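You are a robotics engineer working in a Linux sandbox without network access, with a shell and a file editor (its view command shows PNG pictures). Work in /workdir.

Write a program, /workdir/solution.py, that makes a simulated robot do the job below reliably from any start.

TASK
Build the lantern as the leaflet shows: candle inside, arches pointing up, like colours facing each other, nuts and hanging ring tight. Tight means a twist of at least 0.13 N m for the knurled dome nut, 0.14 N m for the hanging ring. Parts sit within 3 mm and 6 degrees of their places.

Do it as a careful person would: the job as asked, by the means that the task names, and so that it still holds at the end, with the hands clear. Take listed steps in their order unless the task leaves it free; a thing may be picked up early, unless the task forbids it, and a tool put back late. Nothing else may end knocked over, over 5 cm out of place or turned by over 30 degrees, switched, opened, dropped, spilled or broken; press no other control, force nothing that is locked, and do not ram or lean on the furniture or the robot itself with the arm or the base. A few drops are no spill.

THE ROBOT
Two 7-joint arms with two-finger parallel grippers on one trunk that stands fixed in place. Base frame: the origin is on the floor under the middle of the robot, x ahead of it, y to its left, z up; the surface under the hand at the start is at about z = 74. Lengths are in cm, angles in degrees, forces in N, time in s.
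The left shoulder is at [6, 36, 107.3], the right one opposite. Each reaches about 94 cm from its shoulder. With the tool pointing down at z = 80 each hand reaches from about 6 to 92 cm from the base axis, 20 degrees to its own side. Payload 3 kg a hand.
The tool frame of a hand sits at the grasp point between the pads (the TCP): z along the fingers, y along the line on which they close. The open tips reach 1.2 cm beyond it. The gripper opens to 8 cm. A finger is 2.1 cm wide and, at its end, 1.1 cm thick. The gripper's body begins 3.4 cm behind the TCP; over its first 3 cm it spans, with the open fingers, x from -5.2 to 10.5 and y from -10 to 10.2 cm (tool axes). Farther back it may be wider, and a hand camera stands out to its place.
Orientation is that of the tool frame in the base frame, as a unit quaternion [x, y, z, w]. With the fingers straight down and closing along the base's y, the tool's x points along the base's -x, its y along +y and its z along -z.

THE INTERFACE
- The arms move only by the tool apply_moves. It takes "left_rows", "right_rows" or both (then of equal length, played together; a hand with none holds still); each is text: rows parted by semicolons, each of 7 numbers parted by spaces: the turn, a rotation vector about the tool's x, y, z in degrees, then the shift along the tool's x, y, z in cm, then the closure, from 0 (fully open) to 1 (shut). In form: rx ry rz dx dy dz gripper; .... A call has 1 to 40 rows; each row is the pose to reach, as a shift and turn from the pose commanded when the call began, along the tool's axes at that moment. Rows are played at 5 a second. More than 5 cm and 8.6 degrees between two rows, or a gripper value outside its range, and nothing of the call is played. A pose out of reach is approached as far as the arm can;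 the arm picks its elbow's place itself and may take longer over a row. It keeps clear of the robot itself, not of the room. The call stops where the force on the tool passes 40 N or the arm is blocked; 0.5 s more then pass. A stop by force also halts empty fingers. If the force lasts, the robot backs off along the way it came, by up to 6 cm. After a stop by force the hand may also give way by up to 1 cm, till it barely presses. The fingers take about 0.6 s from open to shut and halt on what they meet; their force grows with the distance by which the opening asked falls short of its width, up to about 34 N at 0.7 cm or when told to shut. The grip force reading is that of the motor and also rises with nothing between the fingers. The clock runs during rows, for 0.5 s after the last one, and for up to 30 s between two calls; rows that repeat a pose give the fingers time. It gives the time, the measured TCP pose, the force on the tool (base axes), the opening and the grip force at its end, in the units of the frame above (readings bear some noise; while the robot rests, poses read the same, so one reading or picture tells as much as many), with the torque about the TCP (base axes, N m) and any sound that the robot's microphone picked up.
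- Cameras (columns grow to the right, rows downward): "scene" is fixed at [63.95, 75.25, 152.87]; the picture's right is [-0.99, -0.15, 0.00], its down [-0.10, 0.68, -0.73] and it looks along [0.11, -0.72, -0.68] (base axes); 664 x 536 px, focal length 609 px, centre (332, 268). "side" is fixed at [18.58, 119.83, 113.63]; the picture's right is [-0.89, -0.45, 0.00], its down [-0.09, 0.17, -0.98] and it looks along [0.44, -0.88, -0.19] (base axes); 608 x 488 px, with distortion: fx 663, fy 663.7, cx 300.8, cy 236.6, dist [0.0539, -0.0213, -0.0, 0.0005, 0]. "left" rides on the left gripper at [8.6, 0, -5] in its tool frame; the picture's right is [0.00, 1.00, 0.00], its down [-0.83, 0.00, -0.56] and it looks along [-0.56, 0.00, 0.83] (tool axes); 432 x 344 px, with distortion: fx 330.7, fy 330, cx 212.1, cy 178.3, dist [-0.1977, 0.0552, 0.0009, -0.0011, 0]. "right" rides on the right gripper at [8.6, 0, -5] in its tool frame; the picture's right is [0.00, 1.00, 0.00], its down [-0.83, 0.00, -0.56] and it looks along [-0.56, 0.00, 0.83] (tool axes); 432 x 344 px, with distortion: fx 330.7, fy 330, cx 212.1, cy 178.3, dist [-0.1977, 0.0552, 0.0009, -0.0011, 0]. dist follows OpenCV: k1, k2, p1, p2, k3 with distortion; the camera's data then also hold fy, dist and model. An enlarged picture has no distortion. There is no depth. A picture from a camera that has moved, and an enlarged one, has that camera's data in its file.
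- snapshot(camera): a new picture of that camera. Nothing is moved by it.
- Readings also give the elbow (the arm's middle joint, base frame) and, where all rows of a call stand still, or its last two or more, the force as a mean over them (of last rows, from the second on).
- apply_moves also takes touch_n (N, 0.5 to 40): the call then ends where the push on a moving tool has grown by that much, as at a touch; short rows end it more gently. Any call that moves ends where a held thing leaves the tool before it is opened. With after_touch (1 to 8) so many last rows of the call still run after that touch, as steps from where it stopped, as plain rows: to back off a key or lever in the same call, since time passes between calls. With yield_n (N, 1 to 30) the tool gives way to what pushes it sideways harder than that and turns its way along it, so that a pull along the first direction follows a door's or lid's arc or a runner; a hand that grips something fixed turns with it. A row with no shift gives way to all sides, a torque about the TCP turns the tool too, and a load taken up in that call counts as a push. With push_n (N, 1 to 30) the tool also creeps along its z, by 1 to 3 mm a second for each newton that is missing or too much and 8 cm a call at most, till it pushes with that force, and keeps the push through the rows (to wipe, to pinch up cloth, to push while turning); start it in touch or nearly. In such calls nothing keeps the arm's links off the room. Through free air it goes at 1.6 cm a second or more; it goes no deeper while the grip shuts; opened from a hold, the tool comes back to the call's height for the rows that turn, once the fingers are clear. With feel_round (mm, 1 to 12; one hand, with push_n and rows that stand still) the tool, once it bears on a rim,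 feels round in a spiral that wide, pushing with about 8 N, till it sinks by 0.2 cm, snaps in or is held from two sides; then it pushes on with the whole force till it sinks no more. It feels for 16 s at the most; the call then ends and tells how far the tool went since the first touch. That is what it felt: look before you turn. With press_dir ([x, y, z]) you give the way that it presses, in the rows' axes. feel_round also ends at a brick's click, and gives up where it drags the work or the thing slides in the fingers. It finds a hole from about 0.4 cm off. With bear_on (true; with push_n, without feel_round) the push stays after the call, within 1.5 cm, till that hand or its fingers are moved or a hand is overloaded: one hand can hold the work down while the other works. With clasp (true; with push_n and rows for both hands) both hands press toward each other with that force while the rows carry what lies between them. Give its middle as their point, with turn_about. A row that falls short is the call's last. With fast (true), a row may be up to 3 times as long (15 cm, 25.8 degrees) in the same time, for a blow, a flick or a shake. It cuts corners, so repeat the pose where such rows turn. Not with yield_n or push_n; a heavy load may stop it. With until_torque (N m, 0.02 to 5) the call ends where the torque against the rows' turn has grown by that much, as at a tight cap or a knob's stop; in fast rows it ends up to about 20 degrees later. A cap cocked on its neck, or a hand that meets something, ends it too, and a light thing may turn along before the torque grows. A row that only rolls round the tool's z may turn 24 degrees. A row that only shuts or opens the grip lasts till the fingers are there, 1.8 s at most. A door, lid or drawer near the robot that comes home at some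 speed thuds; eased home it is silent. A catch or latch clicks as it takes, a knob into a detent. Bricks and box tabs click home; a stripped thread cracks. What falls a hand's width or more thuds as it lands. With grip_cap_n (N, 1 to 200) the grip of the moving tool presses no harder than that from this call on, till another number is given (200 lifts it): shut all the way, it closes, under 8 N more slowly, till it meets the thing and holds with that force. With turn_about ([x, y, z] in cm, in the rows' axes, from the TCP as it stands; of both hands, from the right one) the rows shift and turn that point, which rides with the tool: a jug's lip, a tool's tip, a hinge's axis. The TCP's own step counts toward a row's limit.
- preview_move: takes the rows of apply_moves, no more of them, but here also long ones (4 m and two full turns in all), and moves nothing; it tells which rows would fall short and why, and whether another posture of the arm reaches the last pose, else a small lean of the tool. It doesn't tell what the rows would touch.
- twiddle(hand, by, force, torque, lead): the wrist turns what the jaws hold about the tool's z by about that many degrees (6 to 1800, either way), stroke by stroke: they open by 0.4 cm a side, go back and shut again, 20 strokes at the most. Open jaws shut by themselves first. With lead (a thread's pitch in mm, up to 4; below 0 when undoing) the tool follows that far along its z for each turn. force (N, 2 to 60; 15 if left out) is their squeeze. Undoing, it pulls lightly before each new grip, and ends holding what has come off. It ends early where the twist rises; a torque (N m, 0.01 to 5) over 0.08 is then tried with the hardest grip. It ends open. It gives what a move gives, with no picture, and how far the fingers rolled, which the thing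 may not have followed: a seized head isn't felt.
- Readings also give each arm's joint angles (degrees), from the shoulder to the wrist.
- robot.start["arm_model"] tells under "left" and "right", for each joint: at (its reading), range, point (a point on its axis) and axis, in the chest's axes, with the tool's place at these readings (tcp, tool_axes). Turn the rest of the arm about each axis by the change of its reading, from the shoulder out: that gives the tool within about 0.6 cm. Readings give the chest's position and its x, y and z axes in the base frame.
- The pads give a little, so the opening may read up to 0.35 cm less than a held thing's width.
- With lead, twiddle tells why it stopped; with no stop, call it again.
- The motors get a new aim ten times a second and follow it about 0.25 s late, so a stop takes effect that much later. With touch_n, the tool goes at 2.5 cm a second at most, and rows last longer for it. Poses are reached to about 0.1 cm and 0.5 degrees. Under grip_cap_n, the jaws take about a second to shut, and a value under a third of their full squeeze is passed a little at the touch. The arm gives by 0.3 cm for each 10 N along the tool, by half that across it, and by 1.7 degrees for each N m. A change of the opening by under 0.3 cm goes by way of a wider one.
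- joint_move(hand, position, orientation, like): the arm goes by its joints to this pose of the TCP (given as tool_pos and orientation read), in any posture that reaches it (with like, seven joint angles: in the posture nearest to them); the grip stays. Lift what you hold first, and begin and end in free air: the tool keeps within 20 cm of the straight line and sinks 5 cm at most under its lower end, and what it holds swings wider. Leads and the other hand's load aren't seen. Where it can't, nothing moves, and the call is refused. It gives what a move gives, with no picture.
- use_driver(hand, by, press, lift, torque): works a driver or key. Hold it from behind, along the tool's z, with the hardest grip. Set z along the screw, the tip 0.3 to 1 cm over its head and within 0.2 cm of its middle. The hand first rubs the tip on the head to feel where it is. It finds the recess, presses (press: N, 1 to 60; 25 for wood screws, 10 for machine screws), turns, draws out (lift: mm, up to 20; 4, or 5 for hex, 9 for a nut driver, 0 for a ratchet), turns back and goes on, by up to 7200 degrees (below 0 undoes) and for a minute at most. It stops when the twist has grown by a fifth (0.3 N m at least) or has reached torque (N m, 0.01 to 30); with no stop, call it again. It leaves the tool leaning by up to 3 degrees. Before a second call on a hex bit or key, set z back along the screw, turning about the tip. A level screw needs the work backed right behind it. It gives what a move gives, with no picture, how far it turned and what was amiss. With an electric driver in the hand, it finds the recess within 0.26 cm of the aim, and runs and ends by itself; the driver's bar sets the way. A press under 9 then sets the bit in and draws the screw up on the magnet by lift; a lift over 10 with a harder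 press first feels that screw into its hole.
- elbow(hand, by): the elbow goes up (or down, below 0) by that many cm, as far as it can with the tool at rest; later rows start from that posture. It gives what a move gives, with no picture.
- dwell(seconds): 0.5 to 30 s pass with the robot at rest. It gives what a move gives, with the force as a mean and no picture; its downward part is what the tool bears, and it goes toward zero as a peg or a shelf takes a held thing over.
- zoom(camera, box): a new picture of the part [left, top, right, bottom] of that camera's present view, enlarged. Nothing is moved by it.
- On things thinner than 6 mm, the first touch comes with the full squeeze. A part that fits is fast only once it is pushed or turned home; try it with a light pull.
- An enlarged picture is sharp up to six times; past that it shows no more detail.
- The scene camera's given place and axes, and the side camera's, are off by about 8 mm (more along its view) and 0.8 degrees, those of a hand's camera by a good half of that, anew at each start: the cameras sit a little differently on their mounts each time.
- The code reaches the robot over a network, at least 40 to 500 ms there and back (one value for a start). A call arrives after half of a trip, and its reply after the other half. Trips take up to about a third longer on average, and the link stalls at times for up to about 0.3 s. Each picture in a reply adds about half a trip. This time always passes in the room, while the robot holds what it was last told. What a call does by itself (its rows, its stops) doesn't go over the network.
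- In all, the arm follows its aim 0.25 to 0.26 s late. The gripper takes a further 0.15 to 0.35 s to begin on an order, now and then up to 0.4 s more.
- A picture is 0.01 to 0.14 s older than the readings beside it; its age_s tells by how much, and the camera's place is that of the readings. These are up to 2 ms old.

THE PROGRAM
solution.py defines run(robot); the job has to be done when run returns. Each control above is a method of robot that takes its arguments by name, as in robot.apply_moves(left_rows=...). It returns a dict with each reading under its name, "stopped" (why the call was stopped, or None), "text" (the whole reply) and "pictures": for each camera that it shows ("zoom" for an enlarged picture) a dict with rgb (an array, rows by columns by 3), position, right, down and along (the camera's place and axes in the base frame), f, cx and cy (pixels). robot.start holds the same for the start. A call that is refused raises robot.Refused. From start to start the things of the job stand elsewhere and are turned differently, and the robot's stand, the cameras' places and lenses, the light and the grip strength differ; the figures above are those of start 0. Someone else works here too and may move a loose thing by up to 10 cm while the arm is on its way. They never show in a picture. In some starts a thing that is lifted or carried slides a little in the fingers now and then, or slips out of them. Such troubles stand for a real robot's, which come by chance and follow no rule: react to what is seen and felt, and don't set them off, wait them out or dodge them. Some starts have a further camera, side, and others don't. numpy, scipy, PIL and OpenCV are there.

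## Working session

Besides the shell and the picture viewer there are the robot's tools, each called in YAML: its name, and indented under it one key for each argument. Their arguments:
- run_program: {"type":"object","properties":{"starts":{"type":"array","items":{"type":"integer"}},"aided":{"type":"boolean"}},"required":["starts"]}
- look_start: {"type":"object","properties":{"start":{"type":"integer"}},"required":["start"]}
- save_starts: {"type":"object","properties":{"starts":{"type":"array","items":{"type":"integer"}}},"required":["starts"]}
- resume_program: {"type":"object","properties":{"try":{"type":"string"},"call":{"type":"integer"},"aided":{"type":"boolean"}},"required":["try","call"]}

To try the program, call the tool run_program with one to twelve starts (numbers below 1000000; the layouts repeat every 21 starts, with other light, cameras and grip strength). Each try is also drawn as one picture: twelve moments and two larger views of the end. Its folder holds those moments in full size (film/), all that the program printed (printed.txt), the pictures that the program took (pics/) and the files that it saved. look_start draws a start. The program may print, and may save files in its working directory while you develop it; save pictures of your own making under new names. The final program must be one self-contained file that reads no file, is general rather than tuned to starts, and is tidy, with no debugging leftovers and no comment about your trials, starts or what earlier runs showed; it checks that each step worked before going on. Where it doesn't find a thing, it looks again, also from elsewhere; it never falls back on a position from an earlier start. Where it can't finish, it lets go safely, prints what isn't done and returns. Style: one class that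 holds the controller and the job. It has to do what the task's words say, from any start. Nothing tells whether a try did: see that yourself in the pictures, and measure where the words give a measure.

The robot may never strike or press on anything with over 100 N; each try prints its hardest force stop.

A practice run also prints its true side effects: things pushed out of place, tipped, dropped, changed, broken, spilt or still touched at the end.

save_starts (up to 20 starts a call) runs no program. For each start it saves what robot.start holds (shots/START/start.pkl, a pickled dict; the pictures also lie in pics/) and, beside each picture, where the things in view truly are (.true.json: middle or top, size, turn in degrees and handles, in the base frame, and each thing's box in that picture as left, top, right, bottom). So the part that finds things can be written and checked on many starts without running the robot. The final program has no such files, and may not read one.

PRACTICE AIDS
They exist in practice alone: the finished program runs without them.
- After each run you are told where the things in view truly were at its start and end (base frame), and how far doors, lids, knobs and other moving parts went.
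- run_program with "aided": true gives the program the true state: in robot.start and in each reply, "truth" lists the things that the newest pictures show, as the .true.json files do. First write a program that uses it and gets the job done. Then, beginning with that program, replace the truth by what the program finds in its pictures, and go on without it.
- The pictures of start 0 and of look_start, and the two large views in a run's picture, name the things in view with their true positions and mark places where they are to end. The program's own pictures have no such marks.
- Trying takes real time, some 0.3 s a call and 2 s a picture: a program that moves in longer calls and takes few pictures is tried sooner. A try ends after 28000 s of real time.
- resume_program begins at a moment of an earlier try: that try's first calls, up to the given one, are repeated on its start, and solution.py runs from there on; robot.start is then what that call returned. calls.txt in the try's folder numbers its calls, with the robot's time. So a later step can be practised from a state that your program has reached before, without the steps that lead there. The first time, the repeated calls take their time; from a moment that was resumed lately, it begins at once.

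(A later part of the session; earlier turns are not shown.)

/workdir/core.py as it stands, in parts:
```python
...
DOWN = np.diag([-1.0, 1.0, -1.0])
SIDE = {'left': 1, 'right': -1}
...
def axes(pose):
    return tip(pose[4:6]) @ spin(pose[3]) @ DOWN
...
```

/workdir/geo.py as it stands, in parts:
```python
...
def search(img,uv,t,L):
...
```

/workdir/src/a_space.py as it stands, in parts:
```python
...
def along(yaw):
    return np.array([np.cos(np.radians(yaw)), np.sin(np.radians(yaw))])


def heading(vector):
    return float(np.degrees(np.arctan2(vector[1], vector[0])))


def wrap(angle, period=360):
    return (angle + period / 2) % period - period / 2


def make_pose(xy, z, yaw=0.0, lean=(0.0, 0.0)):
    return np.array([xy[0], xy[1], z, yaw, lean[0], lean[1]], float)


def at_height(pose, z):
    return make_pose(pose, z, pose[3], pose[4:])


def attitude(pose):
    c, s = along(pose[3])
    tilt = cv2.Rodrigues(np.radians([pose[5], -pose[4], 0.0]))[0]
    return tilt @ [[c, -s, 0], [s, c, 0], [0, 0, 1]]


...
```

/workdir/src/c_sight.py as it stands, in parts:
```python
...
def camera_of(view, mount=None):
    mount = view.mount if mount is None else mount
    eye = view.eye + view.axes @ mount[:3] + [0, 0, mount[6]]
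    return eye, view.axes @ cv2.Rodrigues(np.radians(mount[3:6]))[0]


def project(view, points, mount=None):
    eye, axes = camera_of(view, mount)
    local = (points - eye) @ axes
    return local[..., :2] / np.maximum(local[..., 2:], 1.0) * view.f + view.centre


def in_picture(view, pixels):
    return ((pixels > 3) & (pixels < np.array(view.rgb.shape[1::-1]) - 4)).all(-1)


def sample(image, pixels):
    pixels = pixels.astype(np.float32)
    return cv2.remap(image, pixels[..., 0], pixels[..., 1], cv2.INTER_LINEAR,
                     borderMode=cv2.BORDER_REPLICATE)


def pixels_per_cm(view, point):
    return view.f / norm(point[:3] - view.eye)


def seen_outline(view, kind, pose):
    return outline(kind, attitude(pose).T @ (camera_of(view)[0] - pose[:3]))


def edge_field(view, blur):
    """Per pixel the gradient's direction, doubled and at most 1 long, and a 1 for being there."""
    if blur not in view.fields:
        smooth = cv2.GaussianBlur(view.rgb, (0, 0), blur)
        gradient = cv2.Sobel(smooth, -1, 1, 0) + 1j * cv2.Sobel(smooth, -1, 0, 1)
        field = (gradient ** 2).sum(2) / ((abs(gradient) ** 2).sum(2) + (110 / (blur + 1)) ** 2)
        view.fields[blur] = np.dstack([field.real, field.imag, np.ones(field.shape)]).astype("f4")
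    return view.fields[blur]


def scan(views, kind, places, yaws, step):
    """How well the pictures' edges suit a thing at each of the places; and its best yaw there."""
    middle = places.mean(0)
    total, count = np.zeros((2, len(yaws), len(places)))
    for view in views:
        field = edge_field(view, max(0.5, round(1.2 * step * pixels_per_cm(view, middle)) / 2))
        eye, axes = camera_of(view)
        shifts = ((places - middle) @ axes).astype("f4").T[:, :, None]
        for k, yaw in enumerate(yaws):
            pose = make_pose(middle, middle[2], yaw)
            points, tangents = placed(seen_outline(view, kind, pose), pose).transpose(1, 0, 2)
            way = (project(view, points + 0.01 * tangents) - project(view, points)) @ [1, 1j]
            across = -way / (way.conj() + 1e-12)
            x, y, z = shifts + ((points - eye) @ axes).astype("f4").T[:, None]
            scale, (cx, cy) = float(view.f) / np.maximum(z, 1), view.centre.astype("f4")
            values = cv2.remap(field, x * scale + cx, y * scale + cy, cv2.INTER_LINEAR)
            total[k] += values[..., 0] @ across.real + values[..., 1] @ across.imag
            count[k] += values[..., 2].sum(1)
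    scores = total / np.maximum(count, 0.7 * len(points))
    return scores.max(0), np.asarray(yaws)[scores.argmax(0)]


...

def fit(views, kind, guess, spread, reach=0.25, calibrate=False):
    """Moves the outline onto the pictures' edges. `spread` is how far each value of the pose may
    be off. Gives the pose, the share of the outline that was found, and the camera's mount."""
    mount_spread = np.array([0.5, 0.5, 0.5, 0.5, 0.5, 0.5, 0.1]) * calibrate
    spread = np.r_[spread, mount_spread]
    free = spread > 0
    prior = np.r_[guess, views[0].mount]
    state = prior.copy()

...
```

View /workdir/v/c3.png

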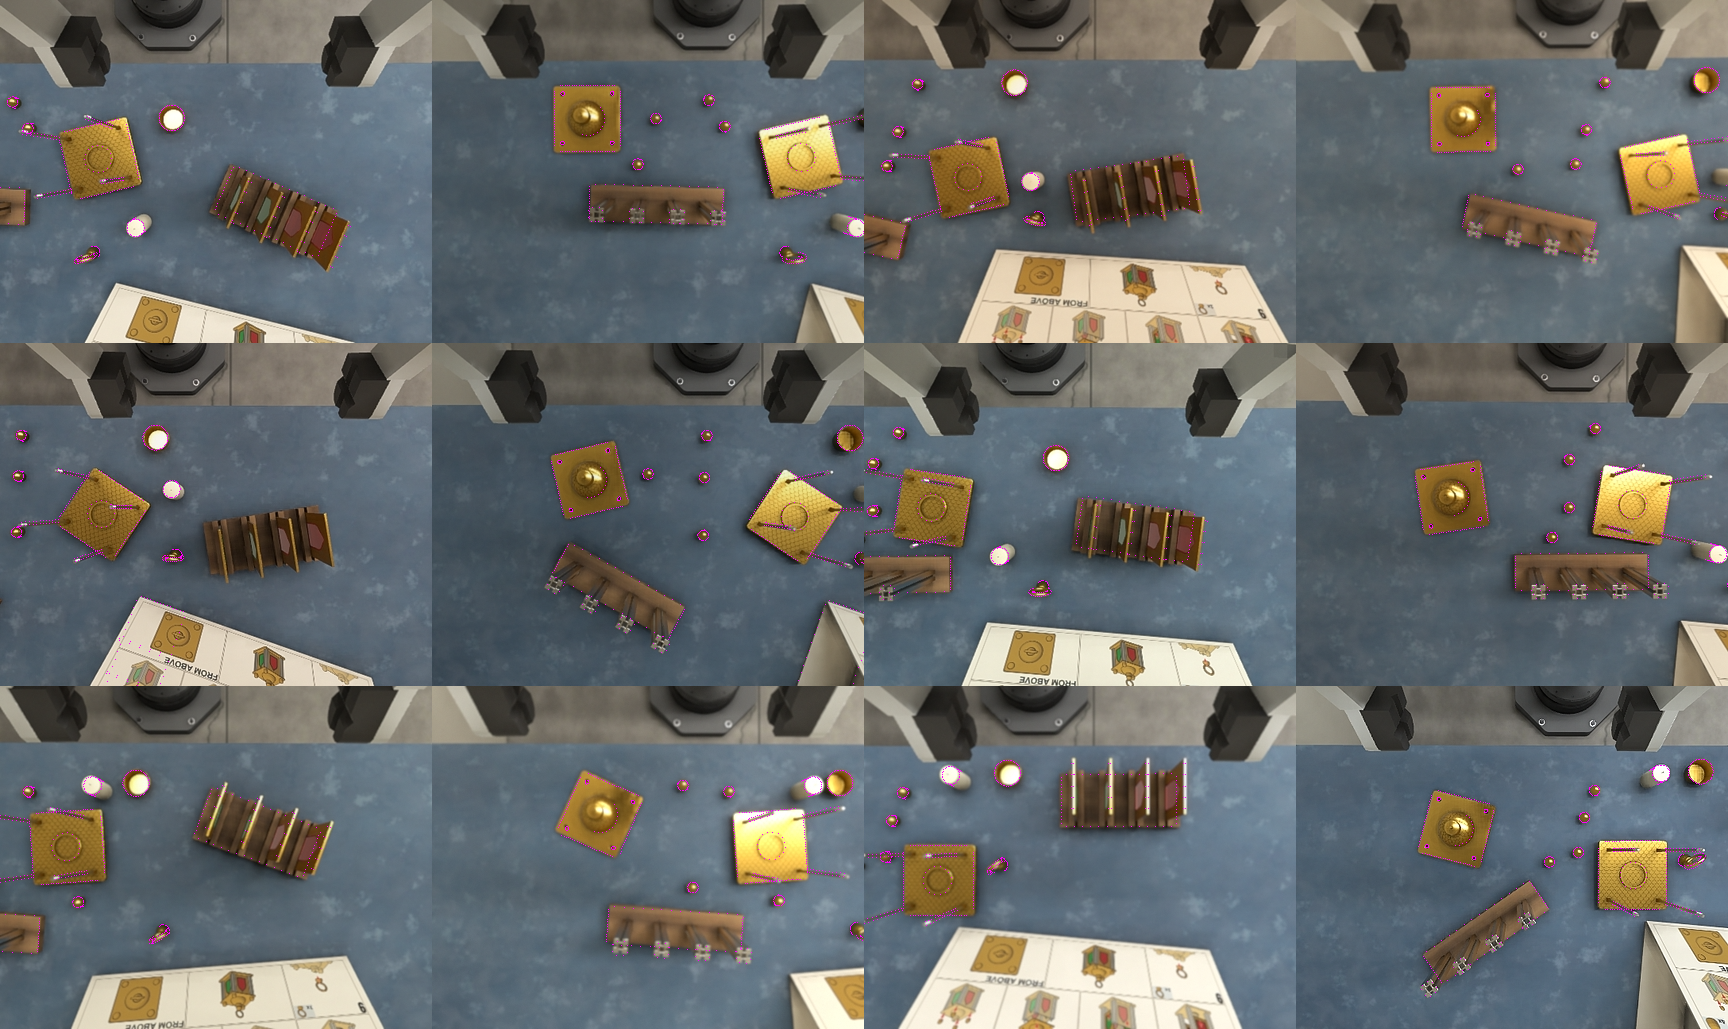

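```bash
cd /workdir; cat > src/b_shapes.py <<'E'
# ---------------------------------------------------------------- the things
# A thing has a kind, a pose and parts: things that sit on it, with poses relative to it.
# Its solids are rows of [x, y, half length, half width, rounding, bottom, top].
# Its outline is an array of [point, tangent] pairs on the edges that show from a given eye.

PLATE, PILLAR, ROD_TIP, STUD_TIP = 1.6, 10.5, 13.3, 17.1  # heights in the lantern
RODS = [np.array(xy) for xy in ((4.2, 4.2), (-4.2, 4.2), (-4.2, -4.2), (4.2, -4.2))]
PEGS = (-7.8, -2.6, 2.6, 7.8)
SLOTS = (-7.2, -2.4, 2.4, 7.2)


def kind_of(solids, period=0, core=None, width=None, grip=None, squeeze=200):
    """period: the turn after which it looks the same, 0 if round. core: radius and height of a
    disc that it covers. width, grip, squeeze: across the fingers, their height on it, their force."""
    return SimpleNamespace(solids=np.array(solids, float), period=period, core=core,
                           width=width, grip=grip, squeeze=squeeze)


KINDS = {
    "base": kind_of([[0, 0, 5.76, 5.76, 0, 0, PLATE]]
                    + [[*rod, 0, 0, 0.22, 0, ROD_TIP] for rod in RODS], 90, (4.0, PLATE)),
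    "roof": kind_of([[0, 0, 5.57, 5.57, 0, 0, 0.3], [0, 0, 0, 0, 2.9, 0, 2.6],
                     [0, 0, 0, 0, 1.2, 0, 5.0]], 90, (4.0, 0.3), 2.4, 3.9),
    "pillar board": kind_of([[0, 0, 11.0, 3.05, 0, 0, 1.4]]
                            + [[x, 0, 0, 0, 0.25, 0, 11.0] for x in PEGS], 180, (2.0, 1.4)),
    "panel rack": kind_of([[0, 0, 4.35, 9.55, 0, 0, 0.8], [0, 0, 4.35, 8.3, 0, 0, 3.0]],
                          180, (3.0, 0.8)),
    "cup": kind_of([[0, 0, 0, 0, 2.1, 0, 2.05]], 0, (1.2, 2.0), 4.2, 2.65, 14),
    "candle": kind_of([[0, 0, 0, 0, 1.35, 0, 5.0]], 0, (0.8, 4.5), 2.7, 4.7, 16),
    "ring": kind_of([[0, 0, 0.7, 0, 1.08, 0, 4.6]], 180, (0.2, 1.2), 0.56, 3.5),
    "nut": kind_of([[0, 0, 0, 0, 0.9, 0, 2.0]], 0, (0.3, 1.2), 1.8, 1.45),
    "pillar": kind_of([[0, 0, 0.9, 0.9, 0, 0, PILLAR]], 90, None, 1.8, 9.6),
    "panel": kind_of([[0, 0, 3.65, 0.15, 0, 0, 10.4]], 180, None, 0.3, 9.7),
    "rod": kind_of([[0, 0, 0, 0, 0.22, 0, ROD_TIP]], 0, None, 0.43, 11.3),
}


def thing_of(kind, pose=np.zeros(6), parts=()):
    return SimpleNamespace(kind=kind, pose=pose, parts=list(parts), red=None)


def solids(thing):
    rows = [KINDS[thing.kind].solids]
    for part in thing.parts:
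        own = solids(part) + [*part.pose[:2], 0, 0, 0, part.pose[2], part.pose[2]]
        rows.append(own[:, [0, 1, 3, 2, 4, 5, 6]] if abs(wrap(part.pose[3], 180)) > 45 else own)
    return np.vstack(rows)


def line(start, end, count):
    way = np.subtract(end, start)
    edges = np.empty((count, 2, 3))
    edges[:, 0] = start + way * (np.arange(count)[:, None] + 0.5) / count
    edges[:, 1] = way / norm(way)
    return edges


def arc(centre, radius, count, middle=0.0, half=180.0):
    c, s = along(middle + half * ((2 * np.arange(count) + 1) / count - 1))
    return np.stack([centre + radius * np.c_[c, s, 0 * c], np.c_[-s, c, 0 * c]], 1)


def flanks(xy, radius, low, high, eye, count):
    """The two sides of an upright cylinder, unless it is seen from nearly straight above."""
    offset = eye[:2] - xy
    if norm(offset) < radius + 0.1 * (eye[2] - high):
        return np.zeros((0, 2, 3))
    half = np.degrees(np.arccos(min(1.0, radius / norm(offset))))
    feet = [xy + radius * along(heading(offset) + side * half) for side in (1, -1)]
    return np.vstack([line([*foot, low], [*foot, high], count) for foot in feet])


def oblong(half_x, half_y, z, count, corner):
    x, y = half_x - corner, half_y - corner
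    return np.vstack([line([s * half_x, -y, z], [s * half_x, y, z], count) for s in (1, -1)]
                     + [line([-x, s * half_y, z], [x, s * half_y, z], count) for s in (1, -1)])


def placed(edges, pose):
    edges = edges @ attitude(pose).T
    edges[:, 0] += pose[:3]
    return edges


def fourfold(edges):
    return np.vstack([placed(edges, make_pose((0, 0), 0, 90 * k)) for k in range(4)])


PILLAR_TOP = fourfold(np.vstack(
    [line([0.9, 0.3 * s, PILLAR], [0.9, 0.8 * s, PILLAR], 4) for s in (1, -1)]
    + [line([0.55, 0.215 * s, PILLAR], [0.85, 0.215 * s, PILLAR], 2) for s in (1, -1)]
    + [line([0.495, -0.15, PILLAR], [0.495, 0.15, PILLAR], 2)]))
PILLAR_SIDES = fourfold(np.vstack(
    [line([0.9, y, 0.3], [0.9, y, PILLAR - 0.3], 12) for y in (0.9, 0.215, -0.215)]
    + [line([0.9, 0.3 * s, 0], [0.9, 0.8 * s, 0], 7) for s in (1, -1)]))
PANEL_TOP = np.vstack([line([-3.5, 0.15 * s, 10.4], [3.5, 0.15 * s, 10.4], 14) for s in (1, -1)]
                      + [line([3.65 * s, -0.08, 10.4], [3.65 * s, 0.08, 10.4], 4) for s in (1, -1)])
PANEL_ENDS = np.vstack([line([x, y, 0.5], [x, y, 10.1], 20)
                        for x, y in product((3.65, -3.65), (0.15, -0.15))]
                       + [line([x, -0.08, 0.05], [x, 0.08, 0.05], 6) for x in (3.6, -3.6)])


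def own_edges(kind, eye, whole):
    """The edges of a kind; without `whole` just those that show where it stands among others."""
    near, middle = heading(eye), np.zeros(2)
    if kind == "base":
        return ([oblong(5.76, 5.76, PLATE, 24, 1.0), arc([0, 0, 2.0], 2.25, 16)]
                + [flanks(rod, 0.216, 4.0, 12.0, eye, 9) for rod in RODS]
                + [flanks(rod, 0.216, 12.5, 13.1, eye, 3) for rod in RODS])
    if kind == "roof":
        return [oblong(5.57, 5.57, 0.3, 24, 0.8), fourfold(arc([*RODS[0], 0.3], 0.305, 10 * whole))]
    if kind == "pillar board":
        return [oblong(11.0, 3.05, 1.4, 30, 0.2)]
    if kind == "panel rack":
        return [oblong(4.35, 9.55, 0.8, 24, 0.2)]
    if kind == "cup":
        return [arc([0, 0, 2.05], 2.1, 48), arc([0, 0, 0.05], 1.82, 20 * whole, near, 60)]
    if kind == "candle":
        return [arc([0, 0, 4.55], 1.35, 32), flanks(middle, 1.35, 2.2, 4.3, eye, 8),
                arc([0, 0, 0.03], 1.35, 20 * whole, near, 60)]
    if kind == "pillar":
        return [PILLAR_TOP, PILLAR_SIDES][:1 + whole]
    if kind == "panel":
        return [PANEL_TOP, PANEL_ENDS][:1 + whole]
    if kind == "nut":
        return [arc([0, 0, 1.15], 0.88, 24), flanks(middle, 0.88, 0.1, 1.0, eye, 6),
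                arc([0, 0, 0.03], 0.88, 14 * whole, near, 55)]
    c, s = along(np.linspace(-40, 220, 22))  # the ring: both outlines of its hoop, and its foot
    points, tangents = np.c_[1.49 * c, 0 * c, 2.81 + 1.49 * s], np.c_[-s, 0 * c, c]
    normals = np.cross(tangents, points - eye)
    normals *= 0.28 / norm(normals, axis=1, keepdims=True)
    return [np.stack([points + side * normals, tangents], 1) for side in (1, -1)] + [
        arc([0, 0, 0.05], 1.08, 14, near, 80)]


def unhidden(points, eye, rows):
    """Which points none of the box-shaped solids hides from the eye."""
    rows = rows[rows[:, 4] == 0]
    low = np.c_[rows[:, :2] - rows[:, 2:4], rows[:, 5]] + 0.06
    high = np.c_[rows[:, :2] + rows[:, 2:4], rows[:, 6]] - 0.06
    shares = (np.stack([low, high])[:, None] - points[:, None]) / (eye - points + 1e-9)[:, None]
    enter, leave = shares.min(0).max(2), shares.max(0).min(2)
    return ~((enter < leave) & (leave > 0)).any(1)


def outline(thing, eye, whole=False):
    edges = own_edges(thing.kind, eye, whole)
    edges += [placed(np.vstack(own_edges(part.kind, eye, False)), part.pose)
              for part in thing.parts if part.kind in ("pillar", "panel", "roof")]
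    edges = np.vstack(edges)
    return edges[unhidden(edges[:, 0], eye, solids(thing))]


E
python3 - <<'E'
s=open('/workdir/src/c_sight.py').read()
s=s.replace('''def seen_outline(view, kind, pose):
    return outline(kind, attitude(pose).T @ (camera_of(view)[0] - pose[:3]))''','''def seen_outline(view, thing, pose):
    return outline(thing, attitude(pose).T @ (camera_of(view)[0] - pose[:3]), view.whole)''')
s=s.replace('def scan(views, kind,','def scan(views, thing,').replace('seen_outline(view, kind,','seen_outline(view, thing,').replace('def fit(views, kind,','def fit(views, thing,')
s+='''def search(views, thing, pose, radius, turn):
    """Looks for a thing round a pose. Gives the pose found and the share of its outline seen."""
    for step in (0.3, 0.08):
        steps = np.arange(-radius, radius + step, step)
        places = pose[:3] + grid(steps, steps, 0)
        pitch = min(turn, 45 * step / extent(thing))
        yaws = pose[3] + (np.arange(-turn, turn + pitch, pitch) if turn else np.zeros(1))
        scores, best_yaws = scan(views, thing, places, yaws, step)
        best = scores.argmax()
        pose = make_pose(places[best], pose[2], best_yaws[best])
        radius, turn = 0.4, min(turn, 1.5 * pitch)
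    return fit(views, thing, pose, [1, 1, 0, 10 * bool(turn), 0, 0], 0.15)[:2]


'''
s=s.replace('def edge_field','''def grid(xs, ys, z):
    return np.stack(np.meshgrid(xs, ys, [z], indexing="ij"), -1).reshape(-1, 3)


def edge_field''')
open('/workdir/src/c_sight.py','w').write(s)
s=open('/workdir/src/b_shapes.py').read()
s=s.replace('def line(','''def extent(thing):
    first = KINDS[thing.kind].solids[0]
    return norm(first[2:4]) + first[4]


def line(''',1)
open('/workdir/src/b_shapes.py','w').write(s)
E
cat > src/d_find.py <<'E'
def against_table(view):
    """How much warmer and how much brighter than the table each pixel is."""
    pixels = project(view, grid(np.arange(58, 90), np.arange(-45, 45), TABLE))
    table = np.median(sample(view.rgb, pixels[None, in_picture(view, pixels)])[0], 0)
    ratio = np.log((cv2.GaussianBlur(view.rgb, (0, 0), 0.7) + 8) / (table + 8))
    return ratio[..., 0] - ratio[..., 2], ratio.mean(2)


def leaflet_blocks(views):
    """The leaflet's sloping stand as a flight of blocks, from the large pale patch at the back."""
    places = grid(np.arange(80, 106, 0.5), np.arange(-60, 70, 3.0), TABLE)
    covered = np.zeros(len(places), bool)
    for view in views:
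        pale = (against_table(view)[1] > 0.45) & (view.rgb.min(2) > 0.65 * view.rgb.max(2))
        mask = np.zeros(pale.shape, np.uint8)
        for patch in cv2.findContours(pale.astype(np.uint8), cv2.RETR_EXTERNAL,
                                      cv2.CHAIN_APPROX_SIMPLE)[0]:
            if patch[:, 0, 1].min() == 0 and cv2.contourArea(patch) > 100:
                cv2.fillConvexPoly(mask, cv2.convexHull(patch), 1)
        pixels = project(view, places)
        covered |= (sample(mask, pixels[None])[0] > 0) & in_picture(view, pixels)
    rows = [[places[covered & (places[:, 1] == y), 0].min() + back + 10, y, 0, 10.3, 1.7, 0,
             TABLE + 1.5 * back + 4] for y in set(places[covered, 1]) for back in range(0, 18, 3)]
    return np.array(rows).reshape(-1, 7)


def find(views, thing, count, taken):
    """The likeliest poses of such a thing on the table, outside the blocks in `taken`."""
    shape = KINDS[thing.kind]
    radius, height = shape.core
    step = 0.4 if radius >= 2 else 0.2
    places = grid(np.arange(53, 98, step), np.arange(-55, 60, step), TABLE)
    covered = np.zeros(len(places), bool)
    for view in views:
        warmth, brightness = against_table(view)
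        mask = ((warmth > 0.3) | (brightness > 0.55)).astype(np.uint8)
        mask = cv2.morphologyEx(mask, cv2.MORPH_CLOSE, np.ones((3, 3), np.uint8))
        depth = cv2.distanceTransform(mask, cv2.DIST_L2, 5) * (view.eye[2] - TABLE) / view.f
        pixels = project(view, places + [0, 0, height])
        inside = in_picture(view, pixels)
        covered[inside] |= depth[tuple(pixels[inside, ::-1].astype(int).T)] > radius
    places = places[covered]
    places = places[gaps(places, taken).min(1, initial=99) > 0.7 * radius + 0.4]
    yaws = np.arange(0, shape.period, min(15, 30 / extent(thing))) if shape.period else [0]
    patches = np.unique(places[:, :2] // 20, axis=0, return_inverse=True)[1].ravel()
    scores, best_yaws = np.zeros((2, len(places)))
    for patch in set(patches):
        part = patches == patch
        scores[part], best_yaws[part] = scan(views, thing, places[part], yaws, step)
    results = []
    while len(results) < count and scores.max(initial=0) > 0.2:
        best = scores.argmax()
        results.append((scores[best], make_pose(places[best], TABLE, best_yaws[best])))
        scores[norm(places - places[best], axis=1) < extent(thing) + 1.2] = 0
    return results


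E
cat > src/e_room.py <<'E'
# ---------------------------------------------------------------- room and reach for the arms
# Blocks are the solids as they stand in the room: [x, y, yaw, half length, half width,
# rounding, top]. Hand and wrist are balls of [x, y, z, radius], the hand's in the tool's axes.

HAND = np.array([[0, -5.3, -8, 5.3], [0, 5.3, -8, 4.8], [0, 0, -8, 4.2], [0, -2.5, -7.6, 4.3],
                 [0, 2.5, -7.6, 4.3], [0, 8.4, -5.2, 1.9], [0, -8.4, -5.2, 1.9], [0, 0, -6, 2.7],
                 [0, 8.4, -9, 2.5], [-4, 0, -6, 1.9], [-4, 0, -8.5, 1.9], [9, 0, -7, 2.7],
                 [5.5, 0, -9.5, 1.8], [0, 0, -13, 5.5], [0, 0, -18, 5.2], [0, 0, -23, 5.5]])
FINGER = np.array([[0.5, 0.55, 0.65, 0.55], [-0.5, 0.55, 0.65, 0.55], [0, 0.6, -0.4, 1.0],
                   [0, 1.3, -2.3, 1.3]])
FULL_STRETCH = 71.2  # of upper arm and forearm, with a little in hand


def blocks_of(thing, pose=None):
    pose = thing.pose if pose is None else pose
    rows = solids(thing)
    xy = pose[:2] + rows[:, :2] @ attitude(pose)[:2, :2].T
    return np.c_[xy, np.full(len(rows), pose[3]), rows[:, 2:5], pose[2] + rows[:, 6]]


def post(xy, radius, height):
    return np.array([[xy[0], xy[1], 0, 0, 0, radius, TABLE + height]])


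def gaps(points, blocks):
    """How far each point lies beside each block, seen from above."""
    c, s = along(blocks[:, 2])
    x, y = points[:, :1] - blocks[:, 0], points[:, 1:2] - blocks[:, 1]
    return np.hypot(np.maximum(abs(c * x + s * y) - blocks[:, 3], 0),
                    np.maximum(abs(c * y - s * x) - blocks[:, 4], 0)) - blocks[:, 5]


def distances(points, blocks):
    beside, above = gaps(points, blocks), points[:, 2:3] - blocks[:, 6]
    return np.hypot(np.maximum(beside, 0), np.maximum(above, 0)).min(1, initial=99)


def shoulder(hand):
    return np.array([6, 36 * SIDE[hand], 107.3])


def azimuth(hand, point):
    return heading(point[:2] - shoulder(hand)[:2])


def wrist(hand, pose):
    """Where the forearm ends, as seen from the shoulder."""
    up = attitude(pose)[:, 2]
    way = pose[:3] + 20.7 * up - shoulder(hand)
    across = way - (way @ up) * up
    return way - 8.8 * across / norm(across)


def roll_room(hand, pose):
    """How far the last joint is from the nearer of its stops."""
    return 164 - abs(SIDE[hand] * (pose[3] - azimuth(hand, pose)) + 45)


def reachable(hand, pose):
    return norm(wrist(hand, pose)) < FULL_STRETCH and roll_room(hand, pose) > 22


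def arm_balls(hand, pose, jaw):
    fingers = FINGER + [0, jaw / 2, 0, 0]
    balls = np.vstack([fingers, fingers * [1, -1, 1, 1], HAND])
    balls[:, :3] = pose[:3] + balls[:, :3] @ (attitude(pose) @ DOWN).T
    way = wrist(hand, pose)
    inward = np.append(along(heading(way) - 90 * SIDE[hand]), 0)
    bend = np.arccos(np.clip((way @ way + 39.3 ** 2 - 32.7 ** 2) / (2 * 39.3 * norm(way)), -1, 1))
    rise = np.arcsin(-way[2] / norm(way)) + bend
    back = np.append(-np.cos(rise) * along(heading(way)), np.sin(rise))
    arm = [[*(shoulder(hand) + way + a * back + b * inward), 5.6]
           for a, b in ((0, 0), (0, 4), (0, 8), (6, 3), (6, 7), (12, 5), (18, 2), (25, 0))]
    return np.vstack([balls, arm])


def clearance(hand, pose, jaw, blocks):
    """The room round the arm at a pose, and so also on its way straight down to it.
    The room beside the fingers counts double."""
    balls = arm_balls(hand, pose, jaw)
    room = distances(balls, blocks) - balls[:, 3]
    fingers = 2 * len(FINGER)
    return min(2 * room[:fingers].min(), room[fingers:].min(),
               (balls[fingers:, 2] - balls[fingers:, 3]).min() - TABLE)


def opening(kind):
    return {"ring": 4.8, "roof": 4.6, "cup": 5.8}.get(kind, KINDS[kind].width + 1.6)


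def grasps(kind, pose, hands, blocks, leans):
    """The free ways to grip a thing, the best first, each as (cost, hand, pose of the tool)."""
    shape = KINDS[kind]
    turns = {"pillar": range(0, 360, 90), "panel": (0, 180), "ring": (0, 180),
             "roof": range(0, 360, 45)}.get(kind, range(0, 360, 15))
    blocks = blocks[gaps(pose[None], blocks)[0] < 40]
    options = []
    for hand, turn, lean in product(hands, turns, leans):
        slacks = (0, 20, -20, 90, 70, 110) if kind == "ring" and lean else (0,)
        for slack, sign in product(slacks, (1, -1) if lean else (1,)):
            middle = azimuth(hand, pose) - 45 * SIDE[hand]
            yaw = middle + wrap(pose[3] + turn + slack - middle)
            c, s = along(lean)
            height = max(shape.grip - 0.4 * (slack > 45), 0.22 + 1.2 * c + 1.05 * s)
            tool = make_pose(pose, pose[2] + height, yaw, sign * lean * along(yaw))
            if not (reachable(hand, tool) and reachable(hand, at_height(tool, TABLE + 25))):
                continue
            room = clearance(hand, tool, opening(kind), blocks)
            if room > 0.8:
                cost = (lean / 6 + abs(slack) / 40 - min(room, 2.5) - roll_room(hand, tool) / 200
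                        + max(0, norm(wrist(hand, tool)) - 68) / 2)
                options.append((cost, hand, tool))
    return sorted(options, key=lambda option: option[0])


E
cat > vt.py <<'E'
import json,glob,sys,pickle,time
exec(''.join(open(f).read() for f in sorted(glob.glob('src/*.py'))))
np.set_printoptions(precision=2,suppress=True,linewidth=170)
def load(name,mount=None,whole=False):
    j=json.load(open(name+'.json'))
    return SimpleNamespace(rgb=cv2.imread(name+'.png')[:,:,::-1].astype(np.float32),eye=np.array(j['position']),axes=Rotation.from_matrix(np.array([j['right'],j['down'],j['along']]).T).as_matrix(),f=j['f'],centre=np.array([j['cx'],j['cy']]),mount=np.array(j.get('mount',np.zeros(7))) if mount is None else mount,j=j,fields={},whole=whole)
def truth(n):
    seen={}
    for f in glob.glob('shots/%d/pics/*.true.json'%n):
        j=json.load(open(f)); j=j if isinstance(j,list) else j.get('things',j)
        for t in j: seen[(t['name'],tuple(t['centre']))]=t
    return list(seen.values())
def draw(view,things,sc=1.0):
    im=cv2.resize(view.rgb[:,:,::-1].astype(np.uint8),None,fx=sc,fy=sc,interpolation=cv2.INTER_CUBIC)
    for t in things:
        for p in (project(view,placed(seen_outline(view,t,t.pose),t.pose)[:,0])+.5)*sc-.5:
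            if abs(p).max()<1e4: cv2.circle(im,(int(round(p[0])),int(round(p[1]))),1 if sc>1.2 else 0,(255,0,255),-1)
    return im
E
cat > c3.py <<'E'
from vt import *
M=pickle.load(open('mounts.pkl','rb'))
NM={'base':'lantern base','roof':'roof','cup':'cup','nut':'nut','ring':'ring'}
ims=[];W={}
for n in (map(int,sys.argv[1:]) if sys.argv[1:] else range(21)):
    t0=time.time(); vs=[load('data/%d/%sS2'%(n,h),M[n,h]) for h in 'lr']; T=truth(n); s=''; L=leaflet_blocks(vs); taken=L; things=[]
    for kind,c in (('base',1),('roof',1),('pillar board',1),('panel rack',1),('cup',1),('candle',1),('nut',4),('ring',1)):
        parts=[thing_of('pillar',make_pose((x,0),1.4)) for x in PEGS] if kind=='pillar board' else [thing_of('panel',make_pose((0,y),.8)) for y in SLOTS] if kind=='panel rack' else []
        r=find(vs,thing_of(kind,parts=parts),c+1,taken)
        for _,p in r[:c]: things.append(thing_of(kind,p,parts)); taken=np.vstack([taken,blocks_of(things[-1])])
        tt=[t['centre'][:2] for t in T if (t['name']=='candle' if kind=='candle' else NM.get(kind,'@') in t['name'])]
        if kind in('pillar board','panel rack'):
            tt=[t['centre'][:2] for t in T if kind.split()[0] in t['name'] and 'rack' not in t['name']]; tt=[np.mean(tt,0)] if len(tt)==4 else []
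        e=max(min([norm(p[:2]-t) for t in tt]+[9.9]) for _,p in r[:c]) if tt and r else -1
        s+=' %s %.2f/%.2f%s'%(kind[:3],r[c-1][0] if len(r)>=c else 0,r[c][0] if len(r)>c else 0,' e%.1f'%e if e>.35 else '')
    print(n,s,len(L),things[-1].pose[[0,1,3]],'%.0fs'%(time.time()-t0)); W[n]=things,L
    ims.append(np.hstack([draw(v,things)[::-1,::-1] for v in vs]))
if len(ims)<7: cv2.imwrite('v/c3.png',np.vstack([np.hstack((ims+[ims[0]*0])[i:i+2]) for i in range(0,len(ims),2)]))
else: pickle.dump(W,open('found.pkl','wb'))
E
timeout 550 python3 -u c3.py
```

```text
0  bas 0.67/0.36 roo 0.89/0.56 pil 0.44/0.00 pan 0.56/0.00 cup 0.79/0.27 can 0.84/0.34 nut 0.54/0.42 rin 0.53/0.46 90 [ 86.6   0.4 105. ] 12s
1  bas 0.67/0.34 roo 0.90/0.57 pil 0.38/0.00 pan 0.66/0.00 e0.4 cup 0.83/0.33 can 0.74/0.47 nut 0.58/0.48 rin 0.52/0.43 90 [ 88.2  14.6 105. ] 11s
2  bas 0.69/0.37 roo 0.87/0.53 pil 0.46/0.00 pan 0.61/0.00 cup 0.83/0.31 can 0.96/0.35 nut 0.64/0.43 rin 0.47/0.44 96 [ 81.8   2.4 105. ] 11s
3  bas 0.65/0.39 roo 0.89/0.50 pil 0.36/0.00 pan 0.54/0.00 e0.4 cup 0.86/0.29 can 0.90/0.37 nut 0.61/0.44 rin 0.53/0.47 90 [82.8  3.2 90. ] 9s
4  bas 0.64/0.36 roo 0.87/0.45 pil 0.47/0.00 pan 0.52/0.00 cup 0.85/0.34 can 0.93/0.39 nut 0.63/0.42 rin 0.44/0.41 114 [81.2 13.2 75. ] 9s
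5  bas 0.67/0.32 roo 0.87/0.53 pil 0.42/0.00 pan 0.63/0.00 cup 0.83/0.31 can 0.82/0.32 nut 0.63/0.46 rin 0.56/0.43 96 [87.   4.8 60. ] 9s
6  bas 0.66/0.35 roo 0.90/0.56 pil 0.26/0.00 pan 0.57/0.00 cup 0.86/0.44 can 0.93/0.31 nut 0.68/0.42 rin 0.49/0.41 96 [72.   8.6 75. ] 11s
7  bas 0.65/0.35 roo 0.91/0.57 pil 0.52/0.00 pan 0.57/0.00 cup 0.81/0.28 can 0.77/0.31 nut 0.65/0.48 rin 0.59/0.44 0 [85.4  4.6 75. ] 9s
8  bas 0.64/0.38 roo 0.87/0.49 pil 0.34/0.00 pan 0.54/0.00 cup 0.80/0.30 can 0.78/0.39 nut 0.63/0.49 rin 0.49/0.41 90 [81.4 17.6 75. ] 10s
9  bas 0.65/0.30 roo 0.89/0.45 pil 0.46/0.00 pan 0.52/0.00 cup 0.82/0.32 can 0.95/0.40 nut 0.66/0.41 rin 0.48/0.42 96 [80.2 13.4 90. ] 10s
10  bas 0.62/0.36 roo 0.89/0.50 pil 0.34/0.00 pan 0.62/0.00 cup 0.86/0.30 can 0.88/0.39 nut 0.56/0.48 rin 0.60/0.46 90 [82.6 18.2 75. ] 12s
11  bas 0.72/0.38 roo 0.89/0.51 pil 0.50/0.00 pan 0.60/0.00 e0.4 cup 0.85/0.28 can 0.88/0.48 nut 0.69/0.51 rin 0.49/0.42 96 [85. 15. 90.] 10s
12  bas 0.62/0.34 roo 0.90/0.49 pil 0.39/0.00 pan 0.53/0.00 cup 0.84/0.32 can 0.96/0.32 nut 0.58/0.41 e0.4 rin 0.58/0.38 0 [ 89.2   8.  105. ] 11s
13  bas 0.65/0.39 roo 0.84/0.42 e0.4 pil 0.34/0.00 pan 0.52/0.00 e0.5 cup 0.77/0.30 can 0.76/0.31 nut 0.59/0.56 rin 0.44/0.44 84 [87.8 32.4 30. ] 9s
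14  bas 0.69/0.41 roo 0.89/0.51 pil 0.39/0.00 e0.4 pan 0.61/0.00 cup 0.86/0.28 can 0.83/0.35 nut 0.63/0.47 rin 0.51/0.39 102 [ 85.4  12.8 120. ] 8s
15  bas 0.59/0.32 roo 0.86/0.53 pil 0.41/0.00 pan 0.62/0.00 e0.4 cup 0.82/0.37 can 0.96/0.29 nut 0.57/0.35 rin 0.53/0.38 84 [87.6  4.2 90. ] 11s
16  bas 0.64/0.33 roo 0.93/0.57 pil 0.33/0.00 pan 0.52/0.00 cup 0.85/0.28 can 0.81/0.41 nut 0.68/0.49 rin 0.58/0.44 96 [81.6 14.6 75. ] 10s
17  bas 0.69/0.37 roo 0.88/0.49 pil 0.35/0.00 pan 0.51/0.00 cup 0.85/0.32 can 0.83/0.31 nut 0.59/0.46 rin 0.59/0.53 90 [ 85.6   7.8 120. ] 10s
18  bas 0.67/0.41 roo 0.90/0.61 pil 0.45/0.00 pan 0.73/0.00 cup 0.87/0.30 can 0.81/0.30 nut 0.67/0.43 rin 0.44/0.38 114 [ 74.2   7.4 135. ] 11s
19  bas 0.63/0.43 roo 0.87/0.46 pil 0.44/0.00 pan 0.65/0.00 cup 0.85/0.39 can 0.93/0.39 nut 0.68/0.40 rin 0.56/0.46 96 [ 88.2   4.2 120. ] 10s
20  bas 0.64/0.38 e0.4 roo 0.88/0.54 pil 0.48/0.00 pan 0.67/0.00 cup 0.78/0.40 can 0.95/0.36 nut 0.64/0.47 rin 0.58/0.57 96 [ 57.4  24.4 165. ] 10s
```

```bash
cd /workdir; python3 - <<'E'
s=open('src/d_find.py').read()
a=s.index('def find(')
s=s[:a]+'''def unexplained(view, blocks):
    """The pixels that show neither the bare table nor one of the blocks."""
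    warmth, brightness = against_table(view)
    mask = ((warmth > 0.3) | (brightness > 0.55)).astype(np.uint8)
    mask = cv2.morphologyEx(mask, cv2.MORPH_CLOSE, np.ones((3, 3), np.uint8))
    for x, y, yaw, half_x, half_y, rounding, top in blocks:
        rim = along(np.arange(22.5, 360, 45)).T
        rim = np.sign(rim) * [half_x, half_y] + rim * (rounding + 0.4)
        corners = np.vstack([np.c_[rim, np.full(8, z)] for z in (TABLE, top)])
        pixels = project(view, corners @ attitude(make_pose((0, 0), 0, yaw)).T + [x, y, 0])
        cv2.fillConvexPoly(mask, cv2.convexHull(np.rint(pixels).astype(np.int32)), 0)
    return mask


def find(views, thing, count, taken):
    """The likeliest poses of such a thing on the table, outside the blocks in `taken`."""
    shape = KINDS[thing.kind]
    radius, height = shape.core
    step = 0.4 if radius >= 2 else 0.2
    places = grid(np.arange(55, 98, step), np.arange(-55, 60, step), TABLE)
    covered, alone = np.zeros((2, len(places)))
    for view in views:
        mask, scale = unexplained(view, taken), pixels_per_cm(view, np.append(view.eye[:2], TABLE))
        round_it = np.zeros((2 * int(scale * (extent(thing) + 1.8)) + 3,) * 2, np.float32)
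        cv2.circle(round_it, (len(round_it) // 2,) * 2, len(round_it) // 2 - 1, 1, 1)
        crowded = cv2.filter2D(mask.astype(np.float32), -1, round_it / round_it.sum())
        pixels = project(view, places + [0, 0, height])
        inside = in_picture(view, pixels)
        at = tuple(pixels[inside, ::-1].astype(int).T)
        hit = cv2.distanceTransform(mask, cv2.DIST_L2, 5)[at] > radius * scale
        covered[inside] += hit
        alone[inside] += hit * (1 - crowded[at])
    alone = (alone / np.maximum(covered, 1))[covered > 0]
    places = places[covered > 0]
    yaws = np.arange(0, shape.period, min(15, 30 / extent(thing))) if shape.period else [0]
    patches = np.unique(places[:, :2] // 20, axis=0, return_inverse=True)[1].ravel()
    scores, best_yaws = np.zeros((2, len(places)))
    for patch in set(patches):
        part = patches == patch
        scores[part], best_yaws[part] = scan(views, thing, places[part], yaws, step)
    scores *= alone
    results = []
    while len(results) < count and scores.max(initial=0) > 0.2:
        best = scores.argmax()
        results.append((scores[best], make_pose(places[best], TABLE, best_yaws[best])))
        scores[norm(places - places[best], axis=1) < extent(thing) + 1.2] = 0
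    return results


'''
open('src/d_find.py','w').write(s)
E
sed -i 's/oblong(11.0, 3.05, 1.4, 30, 0.2)/oblong(11.0, 3.05, 1.4, 45, 0.2)/' src/b_shapes.py
timeout 550 python3 -u c3.py | cut -c1-150
```

```text
0  bas 0.67/0.36 roo 0.89/0.47 pil 0.48/0.00 pan 0.49/0.00 cup 0.79/0.26 can 0.72/0.34 nut 0.54/0.33 rin 0.55/0.20 90 [ 86.6   0.4 105. ] 12s
1  bas 0.66/0.34 roo 0.90/0.47 pil 0.42/0.00 pan 0.58/0.00 e0.4 cup 0.83/0.00 can 0.67/0.46 nut 0.56/0.49 rin 0.53/0.00 90 [ 88.2  14.6 105. ] 11s
2  bas 0.68/0.37 roo 0.87/0.44 pil 0.49/0.00 pan 0.59/0.00 cup 0.83/0.31 can 0.91/0.26 nut 0.59/0.40 rin 0.47/0.31 96 [ 81.8   2.4 105. ] 9s
3  bas 0.60/0.36 roo 0.87/0.39 pil 0.40/0.00 pan 0.52/0.00 e0.4 cup 0.86/0.24 can 0.90/0.31 nut 0.60/0.33 rin 0.53/0.26 90 [82.8  3.2 90. ] 8s
4  bas 0.60/0.36 roo 0.87/0.36 pil 0.50/0.00 pan 0.50/0.00 cup 0.85/0.34 can 0.94/0.39 nut 0.64/0.30 rin 0.44/0.29 114 [81.2 13.2 75. ] 8s
5  bas 0.67/0.32 roo 0.87/0.42 pil 0.47/0.00 pan 0.56/0.00 cup 0.74/0.31 can 0.84/0.32 nut 0.63/0.45 rin 0.56/0.23 96 [87.   4.8 60. ] 9s
6  bas 0.65/0.35 roo 0.90/0.44 pil 0.30/0.00 pan 0.50/0.00 cup 0.86/0.44 can 0.94/0.30 nut 0.68/0.41 rin 0.50/0.23 96 [72.   8.6 75. ] 10s
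7  bas 0.64/0.35 roo 0.91/0.37 pil 0.54/0.00 pan 0.50/0.00 cup 0.81/0.28 can 0.77/0.29 nut 0.64/0.46 rin 0.59/0.22 0 [85.4  4.6 75. ] 8s
8  bas 0.63/0.38 roo 0.87/0.39 pil 0.37/0.00 pan 0.47/0.00 cup 0.80/0.00 can 0.73/0.40 nut 0.64/0.49 rin 0.49/0.00 90 [81.4 17.6 75. ] 10s
9  bas 0.64/0.29 roo 0.86/0.36 pil 0.49/0.00 pan 0.51/0.00 cup 0.74/0.32 can 0.95/0.40 nut 0.67/0.35 rin 0.48/0.25 96 [80.2 13.4 90. ] 8s
10  bas 0.60/0.36 roo 0.89/0.41 pil 0.40/0.00 pan 0.58/0.00 cup 0.80/0.23 can 0.84/0.40 nut 0.56/0.56 rin 0.63/0.28 90 [82.6 18.2 75. ] 10s
11  bas 0.59/0.38 roo 0.89/0.40 pil 0.51/0.00 pan 0.55/0.00 e0.4 cup 0.85/0.23 can 0.77/0.45 nut 0.69/0.46 rin 0.52/0.00 96 [85. 15. 90.] 9s
12  bas 0.61/0.34 roo 0.90/0.40 pil 0.43/0.00 pan 0.47/0.00 cup 0.84/0.31 can 0.96/0.28 nut 0.48/0.31 e0.4 rin 0.58/0.00 0 [ 89.2   8.  105. ] 10s
13  bas 0.63/0.39 roo 0.84/0.33 e0.4 pil 0.39/0.00 pan 0.49/0.00 e0.5 cup 0.77/0.26 can 0.72/0.27 nut 0.59/0.58 rin 0.40/0.00 84 [ 82.2  14.8 120. ] 9
14  bas 0.64/0.41 roo 0.89/0.42 pil 0.44/0.00 e0.4 pan 0.59/0.00 cup 0.81/0.00 can 0.72/0.35 nut 0.64/0.46 rin 0.51/0.00 102 [ 85.4  12.8 120. ] 7s
15  bas 0.59/0.32 roo 0.86/0.38 pil 0.45/0.00 pan 0.54/0.00 e0.4 cup 0.82/0.37 can 0.96/0.23 nut 0.55/0.31 rin 0.53/0.20 84 [87.6  4.2 90. ] 9s
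16  bas 0.64/0.33 roo 0.93/0.47 pil 0.38/0.00 pan 0.51/0.00 cup 0.85/0.27 can 0.81/0.42 nut 0.64/0.47 rin 0.58/0.00 96 [81.6 14.6 75. ] 8s
17  bas 0.69/0.37 roo 0.88/0.39 pil 0.38/0.00 pan 0.49/0.00 cup 0.85/0.30 can 0.69/0.26 nut 0.55/0.43 rin 0.59/0.00 90 [ 85.6   7.8 120. ] 8s
18  bas 0.63/0.41 roo 0.90/0.46 pil 0.48/0.00 pan 0.56/0.00 cup 0.87/0.00 can 0.66/0.28 nut 0.67/0.41 rin 0.44/0.00 114 [ 74.2   7.4 135. ] 8s
19  bas 0.62/0.43 roo 0.87/0.33 pil 0.47/0.00 pan 0.62/0.00 cup 0.85/0.39 can 0.93/0.26 nut 0.68/0.35 rin 0.56/0.22 96 [ 88.2   4.2 120. ] 8s
20  bas 0.63/0.38 roo 0.88/0.43 pil 0.49/0.00 pan 0.52/0.00 cup 0.78/0.40 can 0.95/0.37 nut 0.60/0.31 rin 0.52/0.00 96 [ 86.4   9.8 105. ] 8s
```

```bash
cd /workdir; python3 - <<'E'
s=open('src/d_find.py').read()
s=s.replace('''        round_it = np.zeros((2 * int(scale * (extent(thing) + 1.8)) + 3,) * 2, np.float32)
        cv2.circle(round_it, (len(round_it) // 2,) * 2, len(round_it) // 2 - 1, 1, 1)
        crowded = cv2.filter2D(mask.astype(np.float32), -1, round_it / round_it.sum())
''','''        span = np.arange(-int(scale * extent(thing)) - 12, int(scale * extent(thing)) + 13) / scale
        round_it = (abs(np.hypot(span, span[:, None]) - extent(thing) - 0.9) < 0.5).astype("f4")
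        crowded = cv2.filter2D(mask.astype("f4"), -1, round_it / round_it.sum())
''').replace("    scores *= alone\n","    scores *= alone ** (3 if thing.kind == \"nut\" else 0.7)  # the ring's foot looks like a nut\n")
open('src/d_find.py','w').write(s)
E
timeout 550 python3 -u c3.py | sed 's/.*pan/pan/' | cut -c1-150
```

```text
pan 0.51/0.00 cup 0.79/0.26 can 0.67/0.34 nut 0.54/0.00 rin 0.53/0.22 90 [ 86.6   0.4 105. ] 12s
pan 0.60/0.00 e0.4 cup 0.83/0.00 can 0.63/0.44 nut 0.54/0.23 rin 0.52/0.00 90 [ 88.2  14.6 105. ] 10s
pan 0.56/0.00 cup 0.83/0.31 can 0.91/0.26 nut 0.51/0.25 rin 0.46/0.30 96 [ 81.8   2.4 105. ] 8s
pan 0.50/0.00 e0.4 cup 0.84/0.24 can 0.79/0.31 nut 0.60/0.00 rin 0.52/0.25 90 [82.8  3.2 90. ] 9s
pan 0.48/0.00 cup 0.82/0.34 can 0.91/0.38 nut 0.64/0.00 rin 0.44/0.29 114 [81.2 13.2 75. ] 8s
pan 0.58/0.00 cup 0.74/0.31 can 0.75/0.30 nut 0.63/0.23 rin 0.55/0.23 96 [87.   4.8 60. ] 9s
pan 0.52/0.00 cup 0.84/0.44 can 0.85/0.30 nut 0.67/0.29 rin 0.49/0.23 96 [72.   8.6 75. ] 10s
pan 0.52/0.00 cup 0.81/0.28 can 0.68/0.29 nut 0.64/0.22 rin 0.57/0.22 0 [85.4  4.6 75. ] 7s
pan 0.48/0.00 cup 0.80/0.00 can 0.67/0.39 nut 0.64/0.25 rin 0.49/0.00 90 [81.4 17.6 75. ] 10s
pan 0.50/0.00 cup 0.75/0.32 can 0.94/0.40 nut 0.67/0.25 rin 0.48/0.23 96 [80.2 13.4 90. ] 8s
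pan 0.56/0.00 cup 0.83/0.23 can 0.78/0.39 nut 0.54/0.28 rin 0.63/0.28 90 [82.6 18.2 75. ] 10s
pan 0.55/0.00 e0.4 cup 0.85/0.23 can 0.73/0.44 nut 0.69/0.24 rin 0.51/0.00 96 [85. 15. 90.] 9s
pan 0.47/0.00 cup 0.82/0.32 can 0.91/0.28 nut 0.34/0.00 e0.4 rin 0.55/0.21 0 [ 89.2   8.  105. ] 9s
pan 0.48/0.00 e0.5 cup 0.75/0.24 can 0.71/0.27 nut 0.59/0.40 rin 0.39/0.00 84 [ 82.2  14.8 120. ] 8s
pan 0.56/0.00 cup 0.82/0.00 can 0.69/0.35 nut 0.63/0.30 rin 0.50/0.00 102 [ 85.4  12.8 120. ] 7s
pan 0.56/0.00 e0.4 cup 0.80/0.37 can 0.92/0.23 nut 0.48/0.00 e0.4 rin 0.51/0.22 84 [87.6  4.2 90. ] 8s
pan 0.50/0.00 cup 0.82/0.27 can 0.78/0.41 nut 0.62/0.26 rin 0.58/0.00 96 [81.6 14.4 75. ] 7s
pan 0.48/0.00 cup 0.81/0.27 can 0.71/0.27 nut 0.54/0.25 rin 0.56/0.00 90 [ 85.6   7.8 120. ] 8s
pan 0.59/0.00 cup 0.85/0.00 can 0.68/0.28 nut 0.67/0.25 rin 0.43/0.24 114 [ 74.2   7.4 135. ] 8s
pan 0.60/0.00 cup 0.85/0.39 can 0.82/0.26 nut 0.67/0.00 rin 0.54/0.22 96 [ 88.2   4.2 120. ] 8s
pan 0.55/0.00 cup 0.72/0.40 can 0.89/0.35 nut 0.59/0.00 rin 0.53/0.00 96 [ 86.4   9.8 105. ] 8s
```

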